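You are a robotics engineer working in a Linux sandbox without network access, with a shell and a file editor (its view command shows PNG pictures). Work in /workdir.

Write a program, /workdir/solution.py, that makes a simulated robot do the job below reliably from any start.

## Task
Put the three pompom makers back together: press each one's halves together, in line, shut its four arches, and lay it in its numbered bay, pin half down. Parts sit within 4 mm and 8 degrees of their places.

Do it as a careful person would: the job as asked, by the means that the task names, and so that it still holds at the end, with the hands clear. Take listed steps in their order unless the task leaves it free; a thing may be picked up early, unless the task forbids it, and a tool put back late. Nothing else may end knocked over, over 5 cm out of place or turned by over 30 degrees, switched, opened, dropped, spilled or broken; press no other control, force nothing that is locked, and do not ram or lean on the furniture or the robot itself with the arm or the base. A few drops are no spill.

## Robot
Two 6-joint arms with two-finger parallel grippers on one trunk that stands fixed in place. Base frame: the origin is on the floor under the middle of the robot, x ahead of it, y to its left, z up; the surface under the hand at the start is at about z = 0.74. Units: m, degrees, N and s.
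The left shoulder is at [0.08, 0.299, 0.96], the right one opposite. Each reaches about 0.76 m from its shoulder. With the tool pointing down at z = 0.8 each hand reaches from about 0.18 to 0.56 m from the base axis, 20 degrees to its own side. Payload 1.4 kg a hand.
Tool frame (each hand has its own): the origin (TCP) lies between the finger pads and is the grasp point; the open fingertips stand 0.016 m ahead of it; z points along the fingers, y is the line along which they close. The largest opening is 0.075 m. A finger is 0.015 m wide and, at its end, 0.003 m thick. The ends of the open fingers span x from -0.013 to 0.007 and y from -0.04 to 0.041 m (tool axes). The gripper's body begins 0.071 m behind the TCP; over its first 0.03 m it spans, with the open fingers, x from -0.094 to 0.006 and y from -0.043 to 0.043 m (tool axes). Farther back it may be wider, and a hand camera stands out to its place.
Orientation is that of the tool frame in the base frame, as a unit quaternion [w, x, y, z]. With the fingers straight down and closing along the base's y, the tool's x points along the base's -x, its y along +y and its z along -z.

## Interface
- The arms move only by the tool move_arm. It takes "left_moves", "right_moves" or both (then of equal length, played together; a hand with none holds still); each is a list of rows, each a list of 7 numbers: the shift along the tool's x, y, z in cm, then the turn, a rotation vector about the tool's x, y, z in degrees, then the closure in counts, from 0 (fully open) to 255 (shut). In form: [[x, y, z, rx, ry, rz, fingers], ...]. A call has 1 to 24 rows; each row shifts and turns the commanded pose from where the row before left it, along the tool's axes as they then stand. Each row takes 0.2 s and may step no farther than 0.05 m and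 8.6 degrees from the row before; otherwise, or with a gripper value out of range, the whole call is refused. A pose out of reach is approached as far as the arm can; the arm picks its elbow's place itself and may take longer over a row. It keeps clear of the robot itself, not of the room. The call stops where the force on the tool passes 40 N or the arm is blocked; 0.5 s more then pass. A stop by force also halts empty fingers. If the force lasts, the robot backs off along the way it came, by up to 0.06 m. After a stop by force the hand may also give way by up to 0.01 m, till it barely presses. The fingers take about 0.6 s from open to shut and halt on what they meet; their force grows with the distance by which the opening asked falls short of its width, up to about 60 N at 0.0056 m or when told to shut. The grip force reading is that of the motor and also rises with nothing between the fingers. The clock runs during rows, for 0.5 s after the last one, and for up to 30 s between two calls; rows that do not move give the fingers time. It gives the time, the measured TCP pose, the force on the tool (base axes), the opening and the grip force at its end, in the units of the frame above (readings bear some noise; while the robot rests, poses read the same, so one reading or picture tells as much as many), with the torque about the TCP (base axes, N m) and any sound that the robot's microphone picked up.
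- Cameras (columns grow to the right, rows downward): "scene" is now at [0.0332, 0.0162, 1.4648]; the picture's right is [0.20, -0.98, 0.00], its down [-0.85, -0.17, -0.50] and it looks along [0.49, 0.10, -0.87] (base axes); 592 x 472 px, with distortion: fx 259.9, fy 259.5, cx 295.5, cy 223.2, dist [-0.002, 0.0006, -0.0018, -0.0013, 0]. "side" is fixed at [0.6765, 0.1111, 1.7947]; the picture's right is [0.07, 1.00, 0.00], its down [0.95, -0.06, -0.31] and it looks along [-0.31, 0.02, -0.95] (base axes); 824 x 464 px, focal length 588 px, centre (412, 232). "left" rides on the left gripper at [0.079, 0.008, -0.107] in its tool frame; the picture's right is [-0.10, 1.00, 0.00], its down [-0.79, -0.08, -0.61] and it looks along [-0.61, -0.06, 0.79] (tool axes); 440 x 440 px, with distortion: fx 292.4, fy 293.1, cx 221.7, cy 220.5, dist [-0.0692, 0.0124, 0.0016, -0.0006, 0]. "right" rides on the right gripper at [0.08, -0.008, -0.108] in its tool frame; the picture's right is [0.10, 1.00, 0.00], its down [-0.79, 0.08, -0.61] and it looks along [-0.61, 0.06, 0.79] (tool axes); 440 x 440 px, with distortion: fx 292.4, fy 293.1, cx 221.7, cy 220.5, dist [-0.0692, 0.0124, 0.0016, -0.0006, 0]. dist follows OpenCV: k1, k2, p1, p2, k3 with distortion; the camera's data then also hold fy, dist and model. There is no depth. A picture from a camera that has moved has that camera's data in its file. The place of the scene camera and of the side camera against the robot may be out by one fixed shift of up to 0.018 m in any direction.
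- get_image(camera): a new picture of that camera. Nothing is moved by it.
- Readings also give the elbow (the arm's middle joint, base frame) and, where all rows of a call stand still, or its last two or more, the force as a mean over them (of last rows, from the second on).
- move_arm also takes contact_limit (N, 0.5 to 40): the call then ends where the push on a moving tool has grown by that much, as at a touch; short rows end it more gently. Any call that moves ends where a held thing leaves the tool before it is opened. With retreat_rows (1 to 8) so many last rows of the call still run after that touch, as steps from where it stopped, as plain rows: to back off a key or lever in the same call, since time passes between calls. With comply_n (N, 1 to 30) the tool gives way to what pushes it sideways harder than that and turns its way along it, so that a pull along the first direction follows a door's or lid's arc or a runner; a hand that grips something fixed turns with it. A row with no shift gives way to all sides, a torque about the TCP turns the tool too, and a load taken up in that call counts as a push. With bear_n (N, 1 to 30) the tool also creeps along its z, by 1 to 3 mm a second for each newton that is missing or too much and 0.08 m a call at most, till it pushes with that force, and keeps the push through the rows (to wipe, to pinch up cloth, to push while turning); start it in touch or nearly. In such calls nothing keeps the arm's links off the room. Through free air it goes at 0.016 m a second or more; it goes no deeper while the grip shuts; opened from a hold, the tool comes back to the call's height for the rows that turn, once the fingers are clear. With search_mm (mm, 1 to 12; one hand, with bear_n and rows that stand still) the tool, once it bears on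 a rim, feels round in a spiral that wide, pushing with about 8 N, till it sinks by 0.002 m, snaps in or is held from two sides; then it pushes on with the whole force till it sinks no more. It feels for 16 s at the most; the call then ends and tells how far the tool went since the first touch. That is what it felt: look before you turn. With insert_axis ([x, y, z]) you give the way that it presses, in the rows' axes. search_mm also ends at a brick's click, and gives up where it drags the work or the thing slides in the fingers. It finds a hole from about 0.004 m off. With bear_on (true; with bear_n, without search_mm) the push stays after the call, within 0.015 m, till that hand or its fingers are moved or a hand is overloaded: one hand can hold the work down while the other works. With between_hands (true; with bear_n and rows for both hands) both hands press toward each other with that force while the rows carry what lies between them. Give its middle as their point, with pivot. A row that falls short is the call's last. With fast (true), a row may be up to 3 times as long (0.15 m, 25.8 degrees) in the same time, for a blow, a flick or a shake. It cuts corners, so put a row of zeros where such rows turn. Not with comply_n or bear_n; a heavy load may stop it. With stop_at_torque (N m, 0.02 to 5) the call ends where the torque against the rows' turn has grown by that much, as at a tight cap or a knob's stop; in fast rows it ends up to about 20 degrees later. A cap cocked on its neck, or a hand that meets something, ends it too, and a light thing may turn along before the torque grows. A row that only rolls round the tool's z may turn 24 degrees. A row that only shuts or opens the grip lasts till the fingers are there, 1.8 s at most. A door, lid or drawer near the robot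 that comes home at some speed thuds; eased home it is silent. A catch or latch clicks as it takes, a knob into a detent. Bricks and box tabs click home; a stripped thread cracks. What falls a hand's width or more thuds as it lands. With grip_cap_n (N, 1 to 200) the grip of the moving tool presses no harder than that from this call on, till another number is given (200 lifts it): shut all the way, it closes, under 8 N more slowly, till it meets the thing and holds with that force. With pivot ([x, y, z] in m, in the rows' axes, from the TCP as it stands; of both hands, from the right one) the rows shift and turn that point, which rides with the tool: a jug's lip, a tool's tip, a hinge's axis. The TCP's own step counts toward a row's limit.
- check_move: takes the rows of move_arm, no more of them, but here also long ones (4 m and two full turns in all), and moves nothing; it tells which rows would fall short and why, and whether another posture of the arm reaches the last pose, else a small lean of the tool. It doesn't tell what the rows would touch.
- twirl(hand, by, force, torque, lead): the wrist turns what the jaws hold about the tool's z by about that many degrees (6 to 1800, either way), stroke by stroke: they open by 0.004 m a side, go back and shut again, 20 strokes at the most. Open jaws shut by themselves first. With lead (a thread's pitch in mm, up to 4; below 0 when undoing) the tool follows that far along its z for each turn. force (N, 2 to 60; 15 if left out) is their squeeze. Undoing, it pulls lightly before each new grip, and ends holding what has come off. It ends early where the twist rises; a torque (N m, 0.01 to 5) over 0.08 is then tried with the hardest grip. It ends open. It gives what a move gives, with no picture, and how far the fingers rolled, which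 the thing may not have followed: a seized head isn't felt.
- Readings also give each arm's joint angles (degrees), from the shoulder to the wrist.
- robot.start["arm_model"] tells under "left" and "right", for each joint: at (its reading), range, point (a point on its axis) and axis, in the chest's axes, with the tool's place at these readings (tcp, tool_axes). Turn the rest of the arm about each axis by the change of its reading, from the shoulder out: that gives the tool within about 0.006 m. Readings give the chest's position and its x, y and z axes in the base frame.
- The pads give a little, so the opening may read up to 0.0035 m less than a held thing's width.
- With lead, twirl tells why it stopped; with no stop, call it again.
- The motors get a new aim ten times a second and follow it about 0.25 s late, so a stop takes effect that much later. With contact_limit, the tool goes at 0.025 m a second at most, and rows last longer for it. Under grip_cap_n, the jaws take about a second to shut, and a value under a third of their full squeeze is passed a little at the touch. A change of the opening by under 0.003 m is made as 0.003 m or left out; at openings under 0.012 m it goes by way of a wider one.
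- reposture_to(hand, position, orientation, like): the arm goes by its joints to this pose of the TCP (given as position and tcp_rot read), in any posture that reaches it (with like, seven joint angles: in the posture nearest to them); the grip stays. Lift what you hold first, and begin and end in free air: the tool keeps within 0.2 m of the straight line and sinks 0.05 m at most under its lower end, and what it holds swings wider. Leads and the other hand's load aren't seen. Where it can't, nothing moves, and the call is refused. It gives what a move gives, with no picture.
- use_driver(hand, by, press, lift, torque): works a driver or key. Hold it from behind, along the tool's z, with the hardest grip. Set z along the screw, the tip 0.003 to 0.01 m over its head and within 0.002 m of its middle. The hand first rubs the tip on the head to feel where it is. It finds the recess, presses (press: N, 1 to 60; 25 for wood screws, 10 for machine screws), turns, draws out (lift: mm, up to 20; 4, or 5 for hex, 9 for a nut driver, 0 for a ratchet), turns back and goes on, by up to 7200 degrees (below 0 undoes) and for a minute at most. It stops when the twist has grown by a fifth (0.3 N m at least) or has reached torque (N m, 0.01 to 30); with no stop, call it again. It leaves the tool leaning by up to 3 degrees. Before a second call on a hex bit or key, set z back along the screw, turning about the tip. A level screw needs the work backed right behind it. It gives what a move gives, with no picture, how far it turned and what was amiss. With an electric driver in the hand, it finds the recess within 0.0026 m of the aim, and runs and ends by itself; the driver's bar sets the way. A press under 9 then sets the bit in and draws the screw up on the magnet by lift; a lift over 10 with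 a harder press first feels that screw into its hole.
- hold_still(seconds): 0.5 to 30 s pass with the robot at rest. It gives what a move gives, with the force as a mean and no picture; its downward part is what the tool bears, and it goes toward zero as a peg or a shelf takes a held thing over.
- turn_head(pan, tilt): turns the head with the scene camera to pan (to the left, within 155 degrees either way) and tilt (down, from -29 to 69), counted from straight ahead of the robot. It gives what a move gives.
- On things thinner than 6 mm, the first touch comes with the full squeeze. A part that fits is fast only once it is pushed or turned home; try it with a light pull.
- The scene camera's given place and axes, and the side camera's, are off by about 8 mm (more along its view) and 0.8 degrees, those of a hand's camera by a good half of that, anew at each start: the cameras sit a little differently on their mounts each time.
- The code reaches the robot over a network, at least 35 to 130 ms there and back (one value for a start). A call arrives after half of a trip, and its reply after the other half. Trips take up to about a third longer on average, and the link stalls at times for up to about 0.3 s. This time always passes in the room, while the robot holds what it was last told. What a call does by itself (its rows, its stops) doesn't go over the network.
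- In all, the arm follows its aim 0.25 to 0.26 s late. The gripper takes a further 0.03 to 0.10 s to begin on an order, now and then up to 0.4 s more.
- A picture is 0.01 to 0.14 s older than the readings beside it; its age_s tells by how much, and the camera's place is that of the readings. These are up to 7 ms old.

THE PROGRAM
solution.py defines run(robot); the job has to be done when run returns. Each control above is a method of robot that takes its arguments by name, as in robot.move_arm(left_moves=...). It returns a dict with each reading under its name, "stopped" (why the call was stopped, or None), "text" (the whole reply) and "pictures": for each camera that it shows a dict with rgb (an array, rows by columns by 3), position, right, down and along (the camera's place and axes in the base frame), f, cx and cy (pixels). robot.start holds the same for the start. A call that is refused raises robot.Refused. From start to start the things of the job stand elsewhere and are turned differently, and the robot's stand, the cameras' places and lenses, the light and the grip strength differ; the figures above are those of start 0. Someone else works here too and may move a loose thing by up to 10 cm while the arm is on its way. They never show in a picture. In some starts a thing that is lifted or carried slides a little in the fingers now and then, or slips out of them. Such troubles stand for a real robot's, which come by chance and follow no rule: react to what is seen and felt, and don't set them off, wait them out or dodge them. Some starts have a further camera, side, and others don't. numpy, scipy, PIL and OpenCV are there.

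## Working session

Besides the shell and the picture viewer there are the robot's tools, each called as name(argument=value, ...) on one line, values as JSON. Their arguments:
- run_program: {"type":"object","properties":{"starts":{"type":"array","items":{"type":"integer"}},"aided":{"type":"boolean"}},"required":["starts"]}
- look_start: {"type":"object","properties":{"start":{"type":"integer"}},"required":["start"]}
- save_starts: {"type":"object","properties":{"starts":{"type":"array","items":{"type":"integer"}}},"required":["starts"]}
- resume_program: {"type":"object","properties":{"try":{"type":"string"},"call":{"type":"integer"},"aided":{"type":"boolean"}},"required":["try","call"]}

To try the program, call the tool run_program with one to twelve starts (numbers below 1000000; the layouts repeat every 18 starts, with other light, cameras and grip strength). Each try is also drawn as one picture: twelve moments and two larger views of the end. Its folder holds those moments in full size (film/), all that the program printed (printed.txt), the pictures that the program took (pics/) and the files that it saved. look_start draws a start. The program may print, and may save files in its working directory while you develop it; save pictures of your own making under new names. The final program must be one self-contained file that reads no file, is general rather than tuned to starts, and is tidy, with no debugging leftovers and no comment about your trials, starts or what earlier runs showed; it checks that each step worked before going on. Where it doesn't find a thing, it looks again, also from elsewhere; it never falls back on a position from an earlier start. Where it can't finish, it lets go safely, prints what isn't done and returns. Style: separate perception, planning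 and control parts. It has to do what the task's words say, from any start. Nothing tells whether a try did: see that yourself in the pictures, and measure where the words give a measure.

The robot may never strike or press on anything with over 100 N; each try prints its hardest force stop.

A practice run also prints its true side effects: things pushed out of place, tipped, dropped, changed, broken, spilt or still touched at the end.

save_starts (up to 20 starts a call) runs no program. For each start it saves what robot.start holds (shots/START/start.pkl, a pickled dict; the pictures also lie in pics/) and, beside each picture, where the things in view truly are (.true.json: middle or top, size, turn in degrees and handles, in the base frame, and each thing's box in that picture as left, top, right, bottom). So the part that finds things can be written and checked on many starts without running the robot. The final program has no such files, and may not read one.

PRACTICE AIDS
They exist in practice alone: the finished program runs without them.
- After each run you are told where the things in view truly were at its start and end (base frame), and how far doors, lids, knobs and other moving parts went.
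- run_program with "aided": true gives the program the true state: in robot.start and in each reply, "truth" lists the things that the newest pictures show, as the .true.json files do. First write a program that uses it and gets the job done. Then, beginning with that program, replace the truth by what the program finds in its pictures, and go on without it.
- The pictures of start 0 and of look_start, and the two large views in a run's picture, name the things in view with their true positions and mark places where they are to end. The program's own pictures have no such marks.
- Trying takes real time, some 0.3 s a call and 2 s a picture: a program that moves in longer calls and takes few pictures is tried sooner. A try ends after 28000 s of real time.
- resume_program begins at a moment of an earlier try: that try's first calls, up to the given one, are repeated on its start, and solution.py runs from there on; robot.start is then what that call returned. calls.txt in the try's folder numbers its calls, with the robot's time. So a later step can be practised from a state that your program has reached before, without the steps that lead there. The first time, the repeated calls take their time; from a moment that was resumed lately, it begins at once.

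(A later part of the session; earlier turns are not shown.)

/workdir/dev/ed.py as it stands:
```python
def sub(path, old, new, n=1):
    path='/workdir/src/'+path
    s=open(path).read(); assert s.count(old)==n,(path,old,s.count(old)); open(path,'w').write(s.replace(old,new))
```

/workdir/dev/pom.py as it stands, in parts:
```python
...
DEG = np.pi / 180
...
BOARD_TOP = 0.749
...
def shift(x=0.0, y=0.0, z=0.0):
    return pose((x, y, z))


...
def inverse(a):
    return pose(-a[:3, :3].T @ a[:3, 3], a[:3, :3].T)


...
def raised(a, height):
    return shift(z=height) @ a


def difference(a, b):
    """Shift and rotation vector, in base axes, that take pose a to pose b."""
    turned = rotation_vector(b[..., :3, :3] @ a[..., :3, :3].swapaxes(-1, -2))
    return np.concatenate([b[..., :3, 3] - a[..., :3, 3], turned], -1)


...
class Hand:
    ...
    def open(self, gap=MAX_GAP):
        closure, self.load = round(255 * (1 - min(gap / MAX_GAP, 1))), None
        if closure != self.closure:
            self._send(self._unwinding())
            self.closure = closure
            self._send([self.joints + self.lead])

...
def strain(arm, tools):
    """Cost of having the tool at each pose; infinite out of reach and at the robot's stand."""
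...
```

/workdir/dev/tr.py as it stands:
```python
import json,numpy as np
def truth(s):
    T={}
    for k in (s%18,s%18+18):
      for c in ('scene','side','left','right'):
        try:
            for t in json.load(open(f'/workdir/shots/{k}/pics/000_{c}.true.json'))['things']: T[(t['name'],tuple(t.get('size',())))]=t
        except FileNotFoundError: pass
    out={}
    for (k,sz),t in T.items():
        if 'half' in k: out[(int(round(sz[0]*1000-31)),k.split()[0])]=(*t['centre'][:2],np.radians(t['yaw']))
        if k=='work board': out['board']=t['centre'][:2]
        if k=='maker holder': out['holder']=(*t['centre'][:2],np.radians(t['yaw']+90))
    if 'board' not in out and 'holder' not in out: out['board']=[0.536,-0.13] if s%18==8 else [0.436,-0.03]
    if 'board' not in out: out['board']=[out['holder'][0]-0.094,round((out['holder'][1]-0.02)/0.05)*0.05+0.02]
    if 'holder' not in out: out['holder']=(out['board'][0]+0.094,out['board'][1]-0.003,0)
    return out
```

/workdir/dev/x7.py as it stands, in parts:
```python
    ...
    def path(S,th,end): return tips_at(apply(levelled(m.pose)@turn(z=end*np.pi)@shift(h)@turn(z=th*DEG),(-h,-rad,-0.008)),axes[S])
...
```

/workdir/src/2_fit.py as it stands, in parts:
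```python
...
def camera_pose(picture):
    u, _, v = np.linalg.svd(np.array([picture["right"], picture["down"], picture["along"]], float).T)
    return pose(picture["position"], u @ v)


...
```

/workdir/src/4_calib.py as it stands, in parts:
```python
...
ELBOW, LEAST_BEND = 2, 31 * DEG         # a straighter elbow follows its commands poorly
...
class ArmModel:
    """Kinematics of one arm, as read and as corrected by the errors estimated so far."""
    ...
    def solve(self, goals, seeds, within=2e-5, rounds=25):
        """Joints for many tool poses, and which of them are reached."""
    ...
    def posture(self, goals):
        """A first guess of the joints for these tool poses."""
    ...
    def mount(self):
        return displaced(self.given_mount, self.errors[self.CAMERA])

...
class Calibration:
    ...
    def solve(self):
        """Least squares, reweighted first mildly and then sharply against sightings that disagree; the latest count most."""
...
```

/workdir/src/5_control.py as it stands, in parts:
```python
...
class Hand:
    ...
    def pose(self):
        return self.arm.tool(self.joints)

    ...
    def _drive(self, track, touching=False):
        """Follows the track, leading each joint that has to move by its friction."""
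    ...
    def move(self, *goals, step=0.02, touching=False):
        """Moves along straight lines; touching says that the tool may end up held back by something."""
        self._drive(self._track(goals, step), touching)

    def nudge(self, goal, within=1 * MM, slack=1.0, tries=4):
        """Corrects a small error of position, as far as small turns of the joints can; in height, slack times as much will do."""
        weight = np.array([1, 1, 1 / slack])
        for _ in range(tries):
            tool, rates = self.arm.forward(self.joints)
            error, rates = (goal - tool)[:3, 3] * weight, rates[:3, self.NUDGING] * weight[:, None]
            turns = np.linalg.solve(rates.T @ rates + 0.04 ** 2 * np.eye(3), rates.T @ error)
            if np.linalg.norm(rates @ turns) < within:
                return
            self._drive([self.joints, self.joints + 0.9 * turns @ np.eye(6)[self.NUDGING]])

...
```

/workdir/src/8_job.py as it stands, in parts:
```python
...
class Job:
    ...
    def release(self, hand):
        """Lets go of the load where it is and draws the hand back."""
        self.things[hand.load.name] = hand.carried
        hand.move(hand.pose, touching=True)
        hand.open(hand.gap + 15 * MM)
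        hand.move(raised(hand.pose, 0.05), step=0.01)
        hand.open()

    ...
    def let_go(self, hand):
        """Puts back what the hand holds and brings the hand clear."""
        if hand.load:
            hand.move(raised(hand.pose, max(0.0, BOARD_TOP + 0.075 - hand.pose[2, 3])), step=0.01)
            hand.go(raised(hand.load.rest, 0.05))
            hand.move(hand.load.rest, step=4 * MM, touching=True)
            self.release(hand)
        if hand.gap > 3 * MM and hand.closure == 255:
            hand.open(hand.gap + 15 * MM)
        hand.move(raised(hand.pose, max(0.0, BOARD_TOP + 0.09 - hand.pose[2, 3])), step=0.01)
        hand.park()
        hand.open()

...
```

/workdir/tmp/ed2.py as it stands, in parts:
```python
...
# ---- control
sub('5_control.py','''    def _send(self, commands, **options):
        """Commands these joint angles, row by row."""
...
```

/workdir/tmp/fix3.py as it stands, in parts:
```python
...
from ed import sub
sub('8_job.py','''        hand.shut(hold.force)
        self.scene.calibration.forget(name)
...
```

run_program(starts=[1000,1001,1002,1003,1004,1005])

```text
start 1000: the program ran to its end; ended at 946 s after 494 calls; force stops 0; side effects: none; picture: runs/036_start1000/film.png
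truly, at the start (base frame, m): pin half middle [0.429, 0.128, 0.762], turned -1.0 degrees; pin half middle [0.43, 0.361, 0.762], turned 11.0 degrees; pin half middle [0.489, 0.221, 0.762], turned 136.0 degrees; socket half middle [0.354, -0.38, 0.757], turned 165.0 degrees; socket half middle [0.324, -0.039, 0.757], turned 57.0 degrees; socket half middle [0.421, -0.288, 0.757], turned 4.0 degrees; teal second upper arch middle [0.29, -0.095, 0.754], turned to 170.0 degrees (shut 0.0, open 180.0); white second lower arch middle [0.374, 0.129, 0.76], turned to 168.0 degrees (shut 0.0, open 180.0); blue first lower arch middle [0.433, 0.272, 0.761], turned to 168.0 degrees (shut 0.0, open 180.0); teal first upper arch middle [0.359, 0.016, 0.754], turned to 168.0 degrees (shut 0.0, open 180.0); teal second lower arch middle [0.366, 0.347, 0.76], turned to 169.0 degrees (shut 0.0, open 180.0); white first lower arch middle [0.484, 0.129, 0.76], turned to 172.0 degrees (shut 0.0, open 180.0); work board middle [0.436, -0.03, 0.744], turned -90.0 degrees; blue second upper arch middle [0.346, -0.296, 0.754], turned to 169.0 degrees (shut 0.0, open 180.0); blue second lower arch middle [0.546, 0.171, 0.761], turned to 170.0 degrees (shut 0.0, open 180.0); maker holder middle [0.53, -0.033, 0.759], turned -90.0 degrees
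truly, at the end (base frame, m): pin half middle [0.539, 0.042, 0.77], turned 0.0 degrees; pin half middle [0.539, -0.021, 0.77], turned -1.0 degrees; pin half middle [0.539, -0.097, 0.77], turned 179.0 degrees; socket half middle [0.539, 0.042, 0.782], turned -180.0 degrees; socket half middle [0.539, -0.021, 0.782], turned -1.0 degrees; socket half middle [0.539, -0.097, 0.782], turned 0.0 degrees; pompom kit box middle [0.344, -0.809, 0.758], turned 3.0 degrees
truly, parts that move: teal second upper arch turns from 0 (shut) to 180 (open) degrees: 170 at the start, -0 to 171.1 on the way, 0 at the end; white second lower arch turns from 0 (shut) to 180 (open) degrees: 168 at the start, -0 to 168 on the way, 0 at the end; blue first lower arch turns from 0 (shut) to 180 (open) degrees: 168 at the start, -0 to 168 on the way, 0 at the end; teal first upper arch turns from 0 (shut) to 180 (open) degrees: 168 at the start, -0 to 168 on the way, 0 at the end; teal second lower arch turns from 0 (shut) to 180 (open) degrees: 169 at the start, -0 to 169 on the way, 0 at the end; white first lower arch turns from 0 (shut) to 180 (open) degrees: 172 at the start, -0 to 172 on the way, 0 at the end; blue second upper arch turns from 0 (shut) to 180 (open) degrees: 169 at the start, 0 to 169 on the way, 0 at the end; blue second lower arch turns from 0 (shut) to 180 (open) degrees: 170 at the start, -0 to 170 on the way, -0 at the end
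The 38 mm maker lies shut in its bay.
The 48 mm maker lies shut in its bay.
The 58 mm maker lies shut in its bay.

start 1001: the program ran to its end; ended at 892 s after 481 calls; force stops 0; side effects: none; picture: runs/036_start1001/film.png
truly, at the start (base frame, m): pin half middle [0.396, -0.05, 0.762], turned -7.0 degrees; pin half middle [0.434, 0.219, 0.762], turned -149.0 degrees; pin half middle [0.471, 0.132, 0.762], turned 6.0 degrees; socket half middle [0.486, -0.561, 0.757], turned -102.0 degrees; socket half middle [0.447, -0.244, 0.757], turned 130.0 degrees; socket half middle [0.422, -0.463, 0.757], turned -84.0 degrees; white second lower arch middle [0.341, -0.044, 0.76], turned to 168.0 degrees (shut 0.0, open 180.0); blue second lower arch middle [0.396, 0.121, 0.761], turned to 170.0 degrees (shut 0.0, open 180.0); teal first lower arch middle [0.379, 0.183, 0.76], turned to 170.0 degrees (shut 0.0, open 180.0); blue first upper arch middle [0.433, -0.538, 0.754], turned to 170.0 degrees (shut 0.0, open 180.0); blue second upper arch middle [0.412, -0.388, 0.754], turned to 169.0 degrees (shut 0.0, open 180.0); white first lower arch middle [0.451, -0.055, 0.76], turned to 172.0 degrees (shut 0.0, open 180.0); white second upper arch middle [0.496, -0.507, 0.754], turned to 171.0 degrees (shut 0.0, open 180.0); white first upper arch middle [0.474, -0.615, 0.754], turned to 166.0 degrees (shut 0.0, open 180.0); blue first lower arch middle [0.546, 0.142, 0.761], turned to 168.0 degrees (shut 0.0, open 180.0); teal first upper arch middle [0.404, -0.194, 0.754], turned to 168.0 degrees (shut 0.0, open 180.0)
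truly, at the end (base frame, m): pin half middle [0.589, -0.059, 0.77], turned -1.0 degrees; pin half middle [0.589, -0.122, 0.77], turned 0.0 degrees; pin half middle [0.588, -0.197, 0.77], turned 0.0 degrees; socket half middle [0.589, -0.059, 0.782], turned -1.0 degrees; socket half middle [0.589, -0.122, 0.782], turned 179.0 degrees; socket half middle [0.588, -0.197, 0.782], turned 0.0 degrees
truly, parts that move: white second lower arch turns from 0 (shut) to 180 (open) degrees: 168 at the start, -0 to 168 on the way, 0 at the end; blue second lower arch turns from 0 (shut) to 180 (open) degrees: 170 at the start, -0 to 170 on the way, 0 at the end; teal first lower arch turns from 0 (shut) to 180 (open) degrees: 170 at the start, -0 to 170 on the way, 0 at the end; blue first upper arch turns from 0 (shut) to 180 (open) degrees: 170 at the start, -0 to 170 on the way, 0 at the end; blue second upper arch turns from 0 (shut) to 180 (open) degrees: 169 at the start, 0 to 169 on the way, 0 at the end; white first lower arch turns from 0 (shut) to 180 (open) degrees: 172 at the start, -0 to 172 on the way, 0 at the end; white second upper arch turns from 0 (shut) to 180 (open) degrees: 171 at the start, 0 to 171 on the way, 0 at the end; white first upper arch turns from 0 (shut) to 180 (open) degrees: 166 at the start, -0 to 166 on the way, 0 at the end
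The 38 mm maker lies shut in its bay.
The 48 mm maker lies shut in its bay.
The 58 mm maker lies shut in its bay.

start 1002: the program ran to its end; ended at 987 s after 527 calls; force stops 0; side effects: none; picture: runs/036_start1002/film.png
truly, at the start (base frame, m): pin half middle [0.465, 0.092, 0.762], turned -120.0 degrees; pin half middle [0.559, 0.473, 0.76], turned 35.0 degrees; pin half middle [0.481, 0.273, 0.762], turned -120.0 degrees; socket half middle [0.486, -0.415, 0.757], turned 22.0 degrees; socket half middle [0.464, -0.343, 0.757], turned -179.0 degrees; socket half middle [0.611, -0.244, 0.757], turned 19.0 degrees; white second upper arch middle [0.436, -0.437, 0.754], turned to 171.0 degrees (shut 0.0, open 180.0); teal first upper arch middle [0.399, -0.345, 0.754], turned to 168.0 degrees (shut 0.0, open 180.0); teal second lower arch middle [0.506, 0.434, 0.765], turned to 169.0 degrees (shut 0.0, open 180.0); blue second lower arch middle [0.516, 0.34, 0.761], turned to 170.0 degrees (shut 0.0, open 180.0); white first upper arch middle [0.538, -0.395, 0.754], turned to 166.0 degrees (shut 0.0, open 180.0); teal second upper arch middle [0.529, -0.339, 0.754], turned to 170.0 degrees (shut 0.0, open 180.0); blue first lower arch middle [0.444, 0.207, 0.761], turned to 168.0 degrees (shut 0.0, open 180.0); blue second upper arch middle [0.54, -0.27, 0.754], turned to 169.0 degrees (shut 0.0, open 180.0); pompom kit box middle [0.444, -0.759, 0.758], turned 3.0 degrees; teal first lower arch middle [0.611, 0.511, 0.751], turned to 170.0 degrees (shut 0.0, open 180.0)
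truly, at the end (base frame, m): pin half middle [0.639, 0.091, 0.77], turned 1.0 degrees; pin half middle [0.641, 0.028, 0.77], turned 0.0 degrees; pin half middle [0.64, -0.047, 0.77], turned -1.0 degrees; socket half middle [0.639, 0.091, 0.782], turned -179.0 degrees; socket half middle [0.641, 0.028, 0.782], turned 180.0 degrees; socket half middle [0.64, -0.047, 0.782], turned -1.0 degrees; pompom kit box middle [0.444, -0.759, 0.758], turned 3.0 degrees
truly, parts that move: white second upper arch turns from 0 (shut) to 180 (open) degrees: 171 at the start, -0 to 171 on the way, 0 at the end; teal first upper arch turns from 0 (shut) to 180 (open) degrees: 168 at the start, -0 to 168 on the way, 0 at the end; teal second lower arch turns from 0 (shut) to 180 (open) degrees: 169 at the start, -0 to 169 on the way, 0 at the end; blue second lower arch turns from 0 (shut) to 180 (open) degrees: 170 at the start, -0 to 170 on the way, 0 at the end; white first upper arch turns from 0 (shut) to 180 (open) degrees: 166 at the start, 0 to 166 on the way, 0 at the end; teal second upper arch turns from 0 (shut) to 180 (open) degrees: 170 at the start, -0 to 170 on the way, 0 at the end; blue first lower arch turns from 0 (shut) to 180 (open) degrees: 168 at the start, 0 to 168 on the way, 0 at the end; blue second upper arch turns from 0 (shut) to 180 (open) degrees: 169 at the start, -0 to 169 on the way, 0 at the end
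The 38 mm maker lies shut in its bay.
The 48 mm maker lies shut in its bay.
The 58 mm maker lies shut in its bay.

start 1003: the program ran to its end; ended at 1034 s after 550 calls; force stops 0; side effects: none; picture: runs/036_start1003/film.png
truly, at the start (base frame, m): pin half middle [0.395, 0.044, 0.762], turned 73.0 degrees; pin half middle [0.462, 0.344, 0.762], turned -24.0 degrees; pin half middle [0.535, 0.219, 0.762], turned -171.0 degrees; socket half middle [0.402, -0.489, 0.757], turned -144.0 degrees; socket half middle [0.438, -0.133, 0.757], turned -73.0 degrees; socket half middle [0.516, -0.415, 0.757], turned -57.0 degrees; white first lower arch middle [0.409, 0.097, 0.76], turned to 172.0 degrees (shut 0.0, open 180.0); white second lower arch middle [0.379, -0.009, 0.76], turned to 168.0 degrees (shut 0.0, open 180.0); blue first lower arch middle [0.46, 0.206, 0.761], turned to 168.0 degrees (shut 0.0, open 180.0); white first upper arch middle [0.357, -0.521, 0.754], turned to 166.0 degrees (shut 0.0, open 180.0); teal second upper arch middle [0.417, -0.071, 0.754], turned to 170.0 degrees (shut 0.0, open 180.0); white second upper arch middle [0.446, -0.456, 0.754], turned to 171.0 degrees (shut 0.0, open 180.0); teal second lower arch middle [0.401, 0.369, 0.76], turned to 169.0 degrees (shut 0.0, open 180.0); work board middle [0.486, -0.08, 0.744], turned -90.0 degrees; blue second upper arch middle [0.472, -0.353, 0.754], turned to 169.0 degrees (shut 0.0, open 180.0); teal first lower arch middle [0.523, 0.32, 0.76], turned to 170.0 degrees (shut 0.0, open 180.0)
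truly, at the end (base frame, m): pin half middle [0.589, -0.008, 0.77], turned -1.0 degrees; pin half middle [0.588, -0.074, 0.77], turned -1.0 degrees; pin half middle [0.588, -0.147, 0.77], turned 179.0 degrees; socket half middle [0.589, -0.008, 0.782], turned 179.0 degrees; socket half middle [0.588, -0.074, 0.782], turned 0.0 degrees; socket half middle [0.588, -0.147, 0.782], turned -1.0 degrees
truly, parts that move: white first lower arch turns from 0 (shut) to 180 (open) degrees: 172 at the start, -0 to 172 on the way, 0 at the end; white second lower arch turns from 0 (shut) to 180 (open) degrees: 168 at the start, -0 to 168.1 on the way, 0 at the end; blue first lower arch turns from 0 (shut) to 180 (open) degrees: 168 at the start, -0 to 168 on the way, 0 at the end; white first upper arch turns from 0 (shut) to 180 (open) degrees: 166 at the start, -0 to 166 on the way, 0 at the end; teal second upper arch turns from 0 (shut) to 180 (open) degrees: 170 at the start, -0 to 170 on the way, 0 at the end; white second upper arch turns from 0 (shut) to 180 (open) degrees: 171 at the start, 0 to 171 on the way, 0 at the end; teal second lower arch turns from 0 (shut) to 180 (open) degrees: 169 at the start, -0 to 169 on the way, 0 at the end; blue second upper arch turns from 0 (shut) to 180 (open) degrees: 169 at the start, -0 to 169.1 on the way, 0 at the end
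Looking again, because a place is out of reach.
While letting go: a place is out of reach.
While letting go: a place is out of reach.
While letting go: a place is out of reach.
While letting go: a place is out of reach.
While letting go: a place is out of reach.
While letting go: a place is out of reach.
The 38 mm maker lies shut in its bay.
The 48 mm maker lies shut in its bay.
The 58 mm maker lies shut in its bay.

start 1004: the program ran to its end; ended at 947 s after 524 calls; force stops 0; side effects: none; picture: runs/036_start1004/film.png
truly, at the start (base frame, m): pin half middle [0.452, 0.174, 0.762], turned -129.0 degrees; pin half middle [0.581, 0.377, 0.762], turned 11.0 degrees; pin half middle [0.521, 0.282, 0.762], turned 6.0 degrees; socket half middle [0.534, -0.423, 0.757], turned 93.0 degrees; socket half middle [0.571, -0.153, 0.757], turned -172.0 degrees; socket half middle [0.582, -0.245, 0.757], turned -169.0 degrees; white first upper arch middle [0.532, -0.368, 0.759], turned to 166.0 degrees (shut 0.0, open 180.0); white second upper arch middle [0.538, -0.477, 0.749], turned to 171.0 degrees (shut 0.0, open 180.0); blue first upper arch middle [0.508, -0.263, 0.754], turned to 170.0 degrees (shut 0.0, open 180.0); blue second lower arch middle [0.446, 0.271, 0.761], turned to 170.0 degrees (shut 0.0, open 180.0); teal second lower arch middle [0.517, 0.363, 0.76], turned to 169.0 degrees (shut 0.0, open 180.0); teal first upper arch middle [0.506, -0.163, 0.754], turned to 168.0 degrees (shut 0.0, open 180.0); white second lower arch middle [0.487, 0.217, 0.76], turned to 168.0 degrees (shut 0.0, open 180.0); pompom kit box middle [0.444, -0.759, 0.758], turned 3.0 degrees; white first lower arch middle [0.418, 0.131, 0.76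], turned to 172.0 degrees (shut 0.0, open 180.0)
truly, at the end (base frame, m): pin half middle [0.64, 0.092, 0.77], turned -2.0 degrees; pin half middle [0.641, 0.028, 0.77], turned 0.0 degrees; pin half middle [0.641, -0.045, 0.77], turned -1.0 degrees; socket half middle [0.64, 0.092, 0.782], turned 179.0 degrees; socket half middle [0.641, 0.028, 0.782], turned -179.0 degrees; socket half middle [0.641, -0.045, 0.782], turned 179.0 degrees; pompom kit box middle [0.444, -0.759, 0.758], turned 3.0 degrees
truly, parts that move: white first upper arch turns from 0 (shut) to 180 (open) degrees: 166 at the start, 0 to 166 on the way, 0 at the end; white second upper arch turns from 0 (shut) to 180 (open) degrees: 171 at the start, -0 to 171 on the way, 0 at the end; blue first upper arch turns from 0 (shut) to 180 (open) degrees: 170 at the start, -0 to 170 on the way, 0 at the end; blue second lower arch turns from 0 (shut) to 180 (open) degrees: 170 at the start, -0 to 170 on the way, -0 at the end; teal second lower arch turns from 0 (shut) to 180 (open) degrees: 169 at the start, -0 to 169 on the way, 0 at the end; teal first upper arch turns from 0 (shut) to 180 (open) degrees: 168 at the start, -0 to 168 on the way, 0 at the end; white second lower arch turns from 0 (shut) to 180 (open) degrees: 168 at the start, -0 to 168 on the way, 0 at the end; white first lower arch turns from 0 (shut) to 180 (open) degrees: 172 at the start, -0 to 172 on the way, 0 at the end
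The 38 mm maker lies shut in its bay.
The 48 mm maker lies shut in its bay.
The 58 mm maker lies shut in its bay.

start 1005: the program ran to its end; ended at 1231 s after 656 calls; force stops 0; side effects: none; picture: runs/036_start1005/film.png
truly, at the start (base frame, m): pin half middle [0.484, 0.021, 0.762], turned 95.0 degrees; pin half middle [0.557, 0.393, 0.762], turned 154.0 degrees; pin half middle [0.504, 0.277, 0.762], turned -162.0 degrees; socket half middle [0.54, -0.458, 0.757], turned 162.0 degrees; socket half middle [0.49, -0.221, 0.757], turned 16.0 degrees; socket half middle [0.521, -0.288, 0.757], turned 4.0 degrees; white first upper arch middle [0.488, -0.44, 0.754], turned to 166.0 degrees (shut 0.0, open 180.0); blue second upper arch middle [0.446, -0.296, 0.754], turned to 169.0 degrees (shut 0.0, open 180.0); teal first lower arch middle [0.497, 0.42, 0.76], turned to 170.0 degrees (shut 0.0, open 180.0); teal second upper arch middle [0.428, -0.241, 0.754], turned to 170.0 degrees (shut 0.0, open 180.0); blue first lower arch middle [0.433, 0.251, 0.761], turned to 168.0 degrees (shut 0.0, open 180.0); white second upper arch middle [0.593, -0.474, 0.754], turned to 171.0 degrees (shut 0.0, open 180.0); blue second lower arch middle [0.575, 0.304, 0.761], turned to 170.0 degrees (shut 0.0, open 180.0); teal second lower arch middle [0.616, 0.366, 0.76], turned to 169.0 degrees (shut 0.0, open 180.0); blue first upper arch middle [0.596, -0.28, 0.754], turned to 170.0 degrees (shut 0.0, open 180.0); teal first upper arch middle [0.553, -0.202, 0.754], turned to 168.0 degrees (shut 0.0, open 180.0)
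truly, at the end (base frame, m): pin half middle [0.641, 0.04, 0.77], turned 1.0 degrees; pin half middle [0.638, -0.021, 0.77], turned 179.0 degrees; pin half middle [0.638, -0.097, 0.77], turned -2.0 degrees; socket half middle [0.641, 0.04, 0.782], turned 2.0 degrees; socket half middle [0.638, -0.021, 0.782], turned -1.0 degrees; socket half middle [0.638, -0.097, 0.782], turned 179.0 degrees
truly, parts that move: white first upper arch turns from 0 (shut) to 180 (open) degrees: 166 at the start, 0 to 166 on the way, 0 at the end; blue second upper arch turns from 0 (shut) to 180 (open) degrees: 169 at the start, 0 to 169 on the way, 0 at the end; teal first lower arch turns from 0 (shut) to 180 (open) degrees: 170 at the start, -0 to 170.1 on the way, 0 at the end; teal second upper arch turns from 0 (shut) to 180 (open) degrees: 170 at the start, 0 to 170.1 on the way, 0 at the end; blue first lower arch turns from 0 (shut) to 180 (open) degrees: 168 at the start, -0 to 168 on the way, 0 at the end; white second upper arch turns from 0 (shut) to 180 (open) degrees: 171 at the start, -0 to 171 on the way, 0 at the end; blue second lower arch turns from 0 (shut) to 180 (open) degrees: 170 at the start, -0 to 170.1 on the way, 0 at the end; teal second lower arch turns from 0 (shut) to 180 (open) degrees: 169 at the start, -0 to 169 on the way, 0 at the end
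Looking again, because the 38 mm maker is not where it was.
Looking again, because the grip on the 38 mm maker failed.
The 38 mm maker lies shut in its bay.
The 48 mm maker lies shut in its bay.
The 58 mm maker lies shut in its bay.
```

```bash
cd /workdir; ls runs/036_start1003 runs/036_start1003/pics | head -30; head -c 1500 runs/036_start1003/calls.txt; cat dev/lg.sh
```

```text
runs/036_start1003:
calls.txt
film
film.png
pics
printed.txt
solution.py

runs/036_start1003/pics:
000_left.json
000_left.png
000_right.json
000_right.png
000_scene.json
000_scene.png
000_side.json
000_side.png
002_left.json
002_left.png
005_right.json
005_right.png
007_scene.json
007_scene.png
011_left.json
011_left.png
014_left.json
014_left.png
016_left.json
016_left.png
019_left.json
1 4.4 s move_arm
2 4.5 s get_image
3 8.0 s move_arm
4 8.0 s get_image
5 9.7 s turn_head
6 9.8 s get_image
7 15.5 s move_arm
8 17.9 s move_arm
9 18.0 s get_image
10 21.6 s move_arm
11 21.7 s get_image
12 25.5 s move_arm
13 25.6 s get_image
14 27.7 s move_arm
15 27.7 s get_image
16 32.8 s move_arm
17 32.9 s get_image
18 36.8 s move_arm
19 36.9 s get_image
20 40.6 s move_arm
21 40.7 s get_image
22 42.9 s move_arm
23 43.0 s get_image
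24 59.0 s move_arm
25 63.1 s move_arm
26 63.2 s get_image
27 65.0 s move_arm
28 65.0 s get_image
29 66.6 s move_arm
30 67.8 s move_arm
31 68.6 s move_arm
32 69.5 s move_arm
33 70.3 s move_arm
34 71.5 s move_arm
35 73.5 s move_arm
36 74.7 s move_arm
37 74.7 s get_image
38 77.2 s move_arm
39 77.3 s get_image
40 78.8 s move_arm
41 80.4 s move_arm
42 81.6 s move_arm
43 82.5 s move_arm
44 84.4 s move_arm
45 85.5 s move_arm
46 85.6 s get_image
47 91.4 s move_arm
48 92.2 s move_arm
49 97.0 s move_arm
50 97.1 s get_image
51 99.1 s move_arm
52 99.2 s get_image
53 100.8 s move_arm
54 102.0 s move_arm
55 102.8 s move_arm
56 104.2 s move_arm
57 106.0 s move_arm
58 107.5 s move_arm
59 107.5 s get_image
60 113.4 s move_arm
61 115.4 s move_arm
62 115.5 s get_image
63 119.1 s move_arm
64 119.2 s get_image
65 122.7 s move_arm
66 123.6 s move_arm
67 124.5 s move_arm
68 125.3 s move_arm
69 125.4 s get_image
70 129.6 s move_arm
71 130.4 s move_arm
72 131.4 s move_arm
73 132.2 s move_arm
74 132.2 s get_image
75 138.1 s move_arm
76 139.6 s move_arm
77 141.9 s move_arm
78 #!/bin/bash
# lg.sh run from to [width]
awk -v a=$2 -v b=$3 '{n=substr($1,2)+0} n>=a && n<=b' /workdir/runs/$1/log.txt | grep -v -E "holder True|BENCH" | sed -E 's/ t=[0-9]+//; s/\([0-9.]+s\) //; s/ ; [^>]*->/ ; .. ->/' | cut -c1-${4:-210}
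```

View /workdir/runs/036_start1003/film.png

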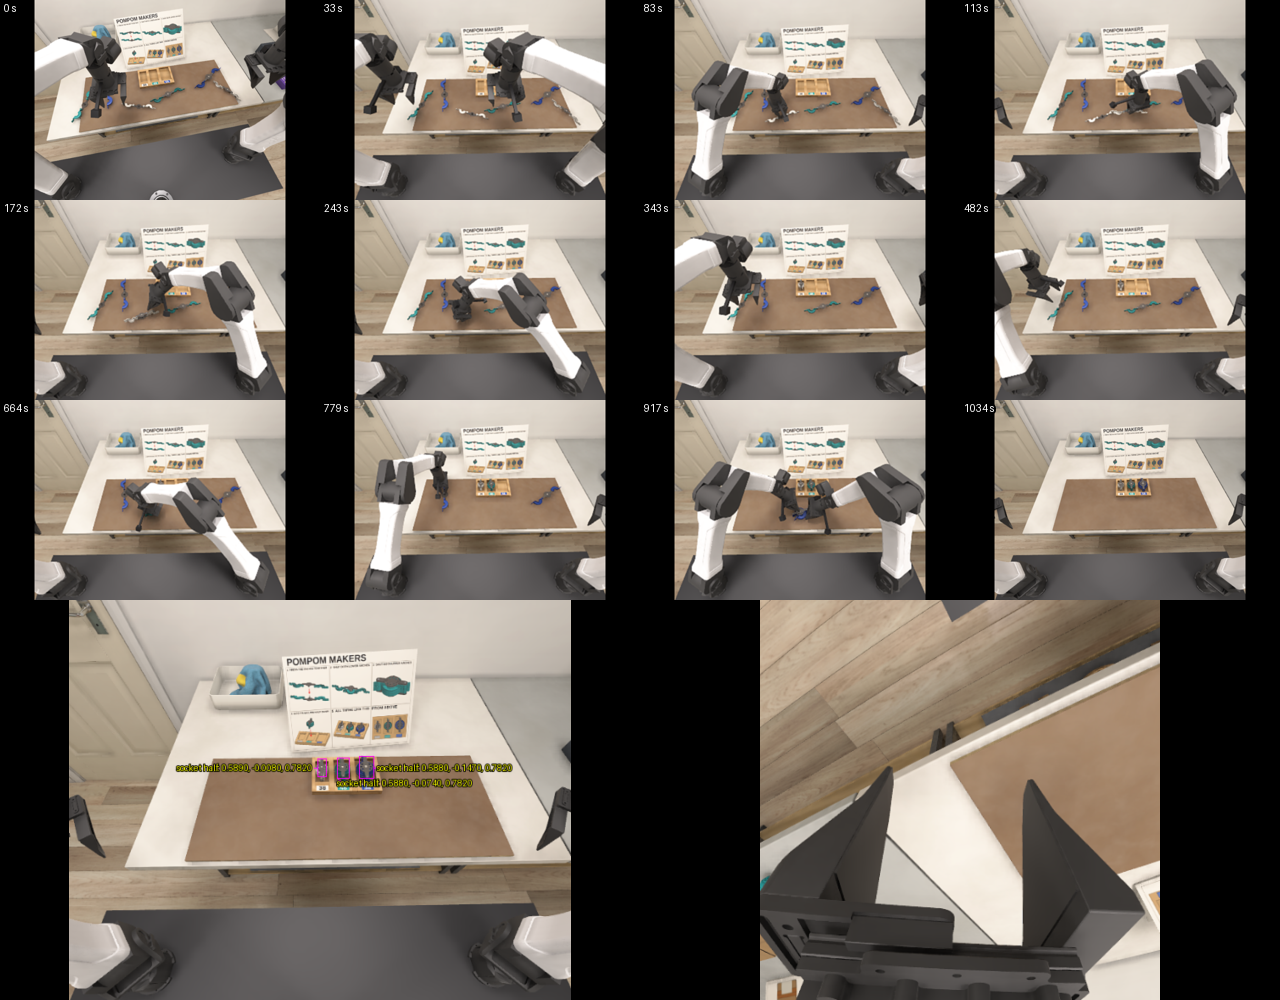

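```bash
cd /workdir/runs/036_start1003; awk '$2>325 && $2<530' calls.txt | tr '\n' ';' | sed 's/ s / /g; s/move_arm/m/g; s/get_image/I/g'; ls film; ls pics/*left.json | tr '\n' ' ' | sed 's/pics\///g; s/_left.json//g'
```

```text
179 327.0 m;180 327.1 I;181 332.6 m;182 334.7 m;183 334.8 I;184 338.9 m;185 339.0 I;186 343.3 m;187 343.3 I;188 345.4 m;189 345.5 I;190 351.8 m;191 357.2 m;192 357.2 I;193 360.1 m;194 360.2 I;195 363.7 m;196 364.9 m;197 365.6 m;198 366.4 m;199 367.9 m;200 368.7 m;201 370.6 m;202 371.8 m;203 371.8 I;204 374.1 m;205 374.2 I;206 377.2 m;207 378.4 m;208 378.5 I;209 384.6 m;210 384.6 I;211 390.9 m;212 391.9 m;213 392.6 m;214 393.4 m;215 393.5 I;216 400.2 m;217 401.0 m;218 401.8 m;219 402.6 m;220 402.6 I;221 409.3 m;222 410.2 m;223 411.0 m;224 411.8 m;225 411.9 I;226 418.0 m;227 418.8 m;228 419.6 m;229 420.3 m;230 420.4 I;231 429.4 m;232 430.6 m;233 431.6 m;234 433.4 m;235 434.4 m;236 434.4 I;237 440.7 m;238 440.8 I;239 445.3 m;240 445.3 I;241 449.4 m;242 449.5 I;243 451.8 m;244 451.9 I;245 457.5 m;246 459.8 m;247 459.8 I;248 464.0 m;249 464.1 I;250 468.3 m;251 468.4 I;252 470.5 m;253 470.6 I;254 478.1 m;255 482.3 m;256 482.3 I;257 484.1 m;258 484.2 I;259 488.8 m;260 490.0 m;261 490.8 m;262 492.1 m;263 494.3 m;264 495.7 m;265 495.8 I;266 499.9 m;267 500.0 I;268 501.8 m;269 503.4 m;270 504.6 m;271 505.6 m;272 507.4 m;273 509.0 m;274 509.1 I;275 515.1 m;276 516.6 m;277 522.0 m;278 524.6 m;279 524.7 I;280 526.6 m;281 526.7 I;282 528.8 m;283 529.7 m;00_0s.png
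01_33s.png
02_83s.png
03_113s.png
04_172s.png
05_243s.png
06_343s.png
07_482s.png
08_664s.png
09_779s.png
10_917s.png
11_1034s.png
000 002 011 014 016 019 033 036 046 049 057 115 215 217 220 222 285 287 289 291 295 297 304 306 314 358 450 452 454 456 459 461 468 470 477 520 592 594 597 599 
```

```bash
cd /workdir/runs/036_start1003; python - <<'E'
import json,glob,cv2,numpy as np
fs=sorted(glob.glob('pics/*_left.png')+glob.glob('pics/*_right.png'))
fs=[f for f in fs if 222<=int(f[5:8])<=306]
ims=[]
for f in fs:
    j=json.load(open(f[:-3]+'json')); print(f,np.round(j['position'],3),np.round(j['along'],2))
    im=cv2.resize(cv2.imread(f),(300,300),interpolation=cv2.INTER_AREA); cv2.putText(im,f[5:-4],(5,20),0,0.6,(0,255,255),2); ims.append(im)
while len(ims)%6: ims.append(0*ims[0])
cv2.imwrite('/workdir/tmp/v.jpg',np.vstack([np.hstack(ims[i:i+6]) for i in range(0,len(ims),6)]))
E
```

```text
pics/222_left.png [0.247 0.317 1.088] [ 0.65 -0.03 -0.76]
pics/225_right.png [ 0.431 -0.104  0.905] [ 0.82  0.5  -0.3 ]
pics/227_right.png [ 0.46  -0.085  0.859] [ 0.81  0.5  -0.31]
pics/237_right.png [ 0.477 -0.074  0.851] [ 0.82  0.49 -0.31]
pics/239_right.png [ 0.418 -0.1    0.87 ] [ 0.83  0.48 -0.29]
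pics/242_right.png [ 0.476 -0.071  0.852] [ 0.83  0.49 -0.27]
pics/245_right.png [ 0.475 -0.074  0.844] [ 0.83  0.48 -0.29]
pics/250_right.png [ 0.474 -0.075  0.844] [ 0.83  0.47 -0.31]
pics/255_right.png [ 0.478 -0.072  0.848] [ 0.83  0.47 -0.29]
pics/261_right.png [ 0.478 -0.071  0.848] [ 0.83  0.47 -0.29]
pics/266_right.png [ 0.477 -0.072  0.848] [ 0.83  0.48 -0.29]
pics/273_right.png [ 0.477 -0.071  0.87 ] [ 0.82  0.48 -0.3 ]
pics/275_right.png [ 0.242 -0.1    1.091] [ 0.68  0.05 -0.73]
pics/277_right.png [ 0.244 -0.258  1.091] [ 0.67  0.05 -0.74]
pics/279_right.png [ 0.245 -0.417  1.09 ] [ 0.66  0.04 -0.75]
pics/281_right.png [ 0.214 -0.515  1.089] [ 0.73  0.05 -0.68]
pics/285_left.png [ 0.199 -0.06   1.051] [ 0.77 -0.11 -0.63]
pics/287_left.png [0.218 0.058 1.087] [ 0.72 -0.   -0.69]
pics/289_left.png [0.247 0.216 1.089] [ 0.66 -0.02 -0.76]
pics/291_left.png [0.247 0.317 1.088] [ 0.66 -0.03 -0.75]
pics/295_left.png [0.447 0.27  0.967] [ 0.13  0.57 -0.81]
pics/297_left.png [0.448 0.27  0.915] [ 0.13  0.57 -0.81]
pics/304_left.png [0.446 0.269 0.916] [ 0.13  0.58 -0.81]
pics/306_left.png [ 0.358 -0.005  0.92 ] [ 0.41  0.42 -0.81]
```

View /workdir/tmp/v.jpg

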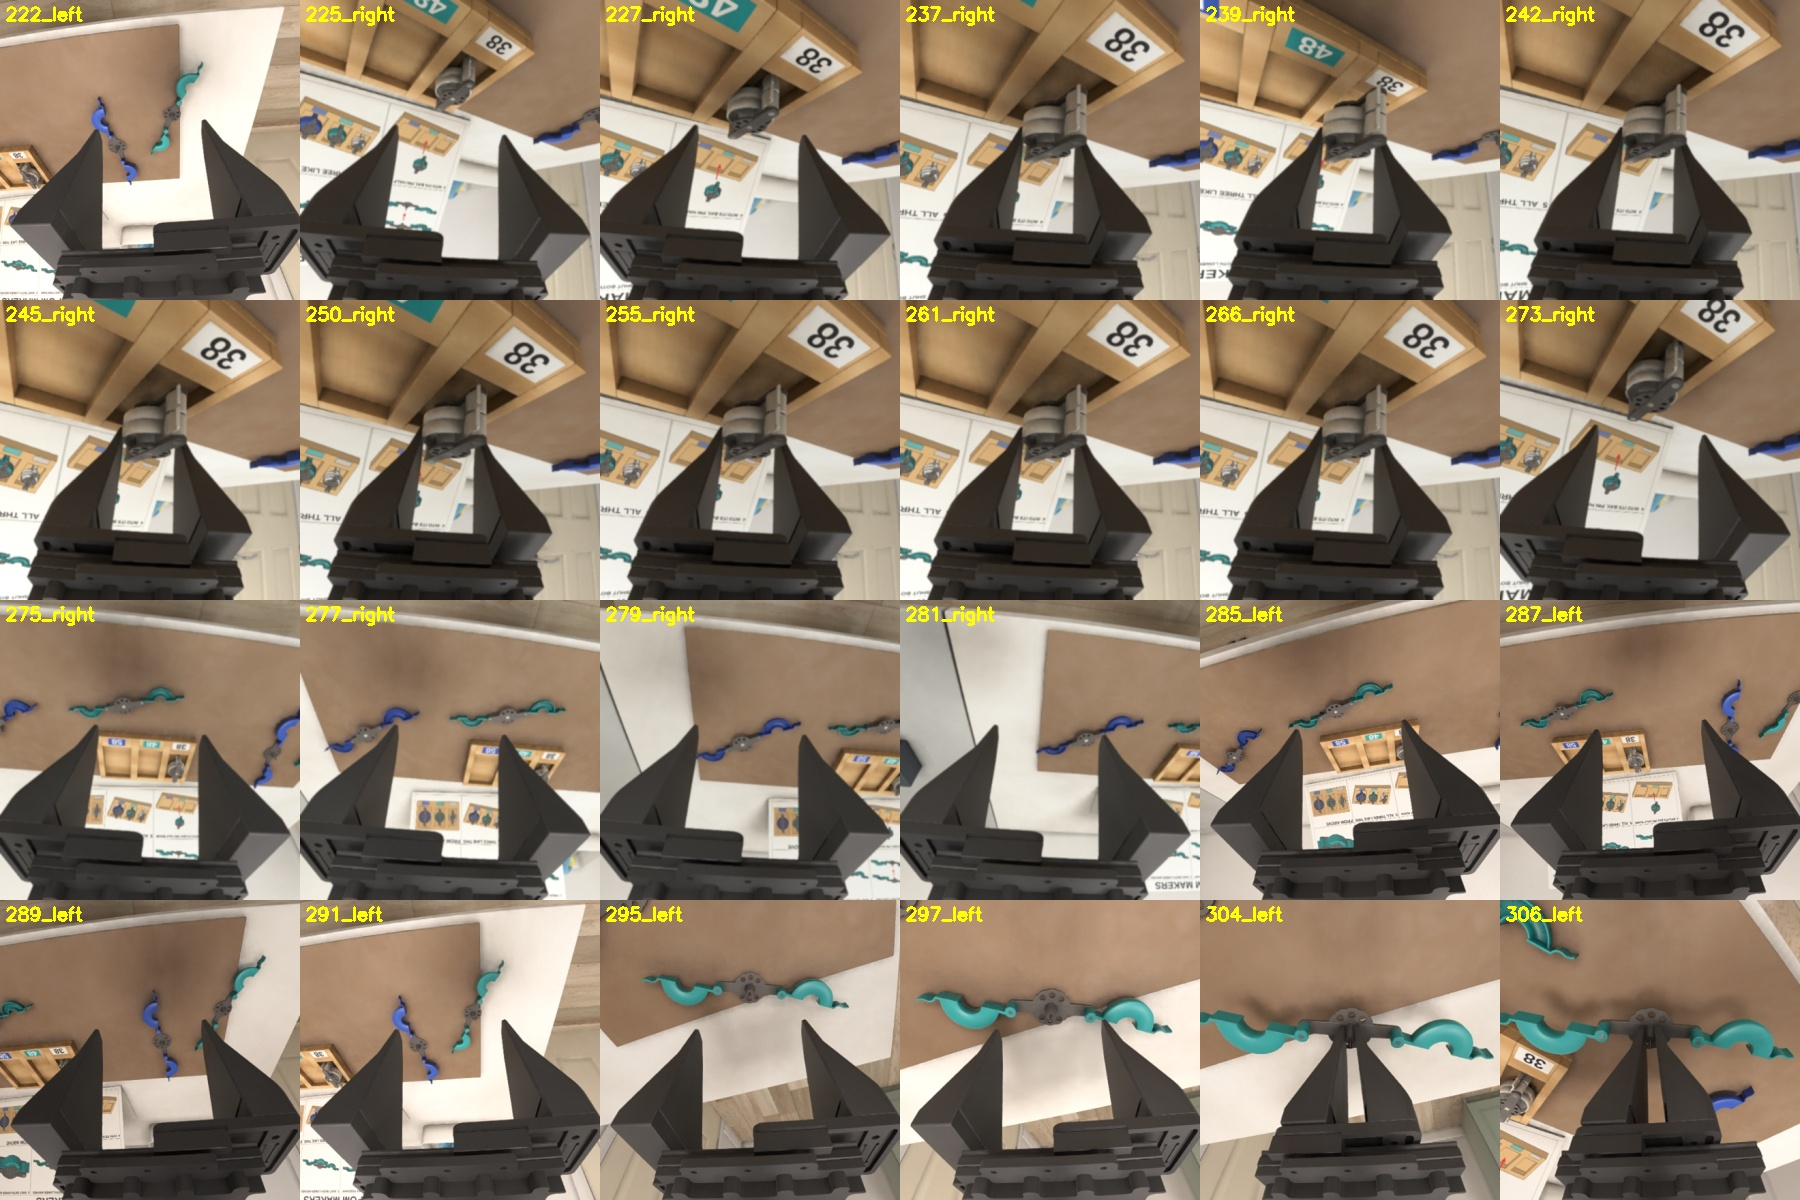

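```bash
cd /workdir/runs/036_start1003; cat > /workdir/dev/pv.py <<'E'
"""pv.py RUN from to: contact sheet of a try's pictures."""
import json,glob,cv2,numpy as np,sys,os
os.chdir('/workdir/runs/'+sys.argv[1])
fs=sorted(glob.glob('pics/*_left.png')+glob.glob('pics/*_right.png'))
fs=[f for f in fs if int(sys.argv[2])<=int(f[5:8])<=int(sys.argv[3])]
ims=[]
for f in fs:
    j=json.load(open(f[:-3]+'json')); print(f[5:-4],np.round(j['position'],3),np.round(j['along'],2))
    im=cv2.resize(cv2.imread(f),(300,300),interpolation=cv2.INTER_AREA); cv2.putText(im,f[5:-4],(5,20),0,0.6,(0,255,255),2); ims.append(im)
while len(ims)%6: ims.append(0*ims[0])
cv2.imwrite('/workdir/tmp/v.jpg',np.vstack([np.hstack(ims[i:i+6]) for i in range(0,len(ims),6)]))
E
python /workdir/dev/pv.py 036_start1003 165 212;  awk '$2>245 && $2<335' calls.txt | tr '\n' ';' | sed 's/ s / /g; s/move_arm/m/g; s/get_image/I/g'
```

```text
174_right [ 0.446 -0.019  0.855] [-0.5   0.81 -0.29]
176_right [ 0.381 -0.008  0.878] [ 0.95  0.02 -0.32]
180_right [ 0.46  -0.012  0.856] [ 0.95  0.02 -0.32]
185_right [ 0.461 -0.01   0.859] [ 0.95  0.02 -0.32]
191_right [ 0.458 -0.011  0.856] [ 0.94  0.03 -0.34]
196_right [ 0.46  -0.012  0.854] [ 0.94  0.02 -0.33]
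205_right [ 0.215 -0.098  1.089] [ 0.73  0.04 -0.68]
207_right [ 0.242 -0.257  1.09 ] [ 0.66  0.04 -0.75]
210_right [ 0.244 -0.415  1.09 ] [ 0.66  0.05 -0.75]
212_right [ 0.215 -0.517  1.089] [ 0.73  0.05 -0.68]
128 245.8 m;129 247.0 m;130 248.2 m;131 249.2 m;132 249.3 I;133 251.3 m;134 252.3 m;135 253.1 m;136 253.8 m;137 254.6 m;138 255.4 m;139 256.9 m;140 257.7 m;141 258.5 m;142 259.3 m;143 260.2 m;144 261.9 m;145 263.9 m;146 263.9 I;147 269.1 m;148 269.2 I;149 271.9 m;150 273.3 m;151 273.4 I;152 278.8 m;153 279.8 m;154 280.6 m;155 281.6 m;156 281.7 I;157 286.9 m;158 287.6 m;159 288.4 m;160 289.3 m;161 289.4 I;162 294.9 m;163 295.9 m;164 296.7 m;165 297.5 m;166 297.6 I;167 305.6 m;168 306.9 m;169 308.1 m;170 308.9 m;171 310.1 m;172 311.1 m;173 315.9 m;174 316.0 I;175 320.2 m;176 320.4 I;177 324.6 m;178 324.7 I;179 327.0 m;180 327.1 I;181 332.6 m;182 334.7 m;183 334.8 I;
```

View /workdir/tmp/v.jpg

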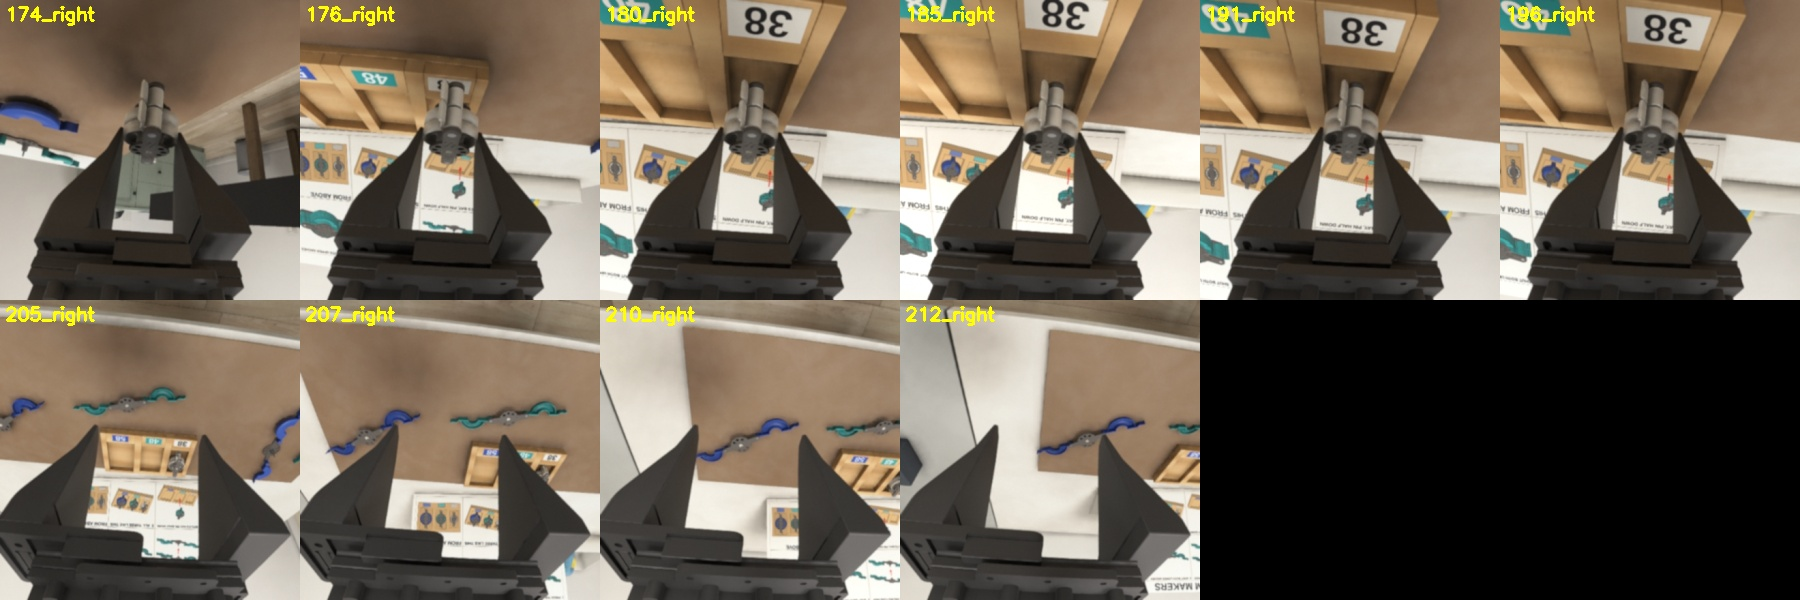

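```bash
cd /workdir; cat > /tmp/t.py <<'E'
import sys,json; sys.path.insert(0,'/workdir/dev')
from dry import *
st=pickle.load(open('/workdir/shots/13/start.pkl','rb')); arm=ArmModel(st,'right')
print(arm.limits.T/DEG)
cam=camera_pose(json.load(open('/workdir/runs/036_start1003/pics/196_right.json')))
tool=cam@inverse(arm.mount())
for h in (-0.02,0,0.01,0.02,0.03,0.04,0.06):
    j,ok=arm.solve(raised(tool,h)[None],arm.posture(tool[None])); print(h,(j/DEG).round(1),ok,difference(arm.tool(j[0]),raised(tool,h))[:3]*1e3, strain(arm,raised(tool,h)[None]))
E
python /tmp/t.py
```

```text
[[-148.  -88.   31.  -88.    2. -118.]
 [ 173.  118.  175.   88.  178.  118.]]
-0.02 [[ 32.   71.4  38.9  41.5 108.4  29.3]] [ True] [0. 0. 0.] [7.41]
0 [[ 32.   70.5  36.   45.2 108.4  29.3]] [ True] [0. 0. 0.] [inf]
0.01 [[ 32.   70.3  34.1  47.3 108.4  29.3]] [ True] [0. 0. 0.] [inf]
0.02 [[ 32.   70.4  31.8  49.6 108.4  29.3]] [ True] [0. 0. 0.] [inf]
0.03 [[ 32.   70.6  31.   52.2 108.4  29.3]] [False] [ 6.58  4.12 11.31] [inf]
0.04 [[ 32.   70.7  31.   54.7 108.4  29.3]] [False] [15.56  9.73 25.43] [inf]
0.06 [[ 32.   70.8  31.   60.  108.4  29.3]] [False] [34.26 21.43 50.89] [inf]
```

```bash
cd /workdir; cat > /tmp/e.py <<'E'
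import sys; sys.path.insert(0,'/workdir/dev')
from ed import sub
sub('5_control.py','''    def nudge(self''','''    def rise(self, height):
        """Goes straight up by this much, but back along the fingers where the arm would have to stretch too far."""
        track, count = [self.joints], int(height / 0.01) + 1
        for _ in range(count if height > 0 else 0):
            here, step = self.arm.tool(track[-1]), height / count
            goals = np.array([raised(here, step), here @ shift(z=step / here[2, 2])])
            (up, back), reached = self.arm.solve(goals, [track[-1]] * 2)
            track.append(up if reached[0] and up[ELBOW] > LEAST_BEND + 3 * DEG else back)
        self._drive(track)

    def nudge(self''')
sub('8_job.py',"        hand.move(raised(hand.pose, 0.05), step=0.01)\n","        hand.rise(0.05)\n")
sub('8_job.py',"hand.move(raised(hand.pose, max(0.0, BOARD_TOP + 0.075 - hand.pose[2, 3])), step=0.01)","hand.rise(BOARD_TOP + 0.075 - hand.pose[2, 3])")
sub('8_job.py',"hand.move(raised(hand.pose, max(0.0, BOARD_TOP + 0.09 - hand.pose[2, 3])), step=0.01)","hand.rise(BOARD_TOP + 0.09 - hand.pose[2, 3])")
E
python /tmp/e.py; python dev/build.py; ls runs/036_start1005/pics/*.png | sed 's/.*pics\///; s/_left.png/L/; s/_right.png/R/' | tr '\n' ' '
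```

```text
000L 000R 000_scene.png 000_side.png 001L 002R 004_scene.png 008L 011L 013L 016L 020R 023R 025R 028R 032L 035L 047L 051L 059L 065R 067R 079R 081R 084R 089R 094R 100R 101R 110R 115R 120L 149R 154R 156R 167R 178R 180R 183R 189R 196R 198R 200R 203R 205R 209L 211L 214L 216L 220L 223L 234L 236L 244L 248R 251R 265R 267R 270R 275R 280R 285R 291R 294R 299R 304R 305R 314R 317R 322L 352R 358L 360L 378L 387L 389L 391L 393L 396R 398R 400R 402R 406L 408L 418L 420L 427L 431R 433R 444R 446R 448R 451R 457R 458R 466R 470R 475L 500R 504R 506R 514R 523R 526R 529R 534R 539R 544R 549R 554R 561R 563R 565R 567R 569R 573L 575L 577L 579L 583R 585R 601L 603L 605L 607L 611R 613R 615R 617R 620L 622L 631L 641L 644L 647L 650L 652L 654L 657L 660L 665L 668L 672L 676L 681L 685L 691L 693L 695L 697L 699L 702R 705R 707R 709R 
```

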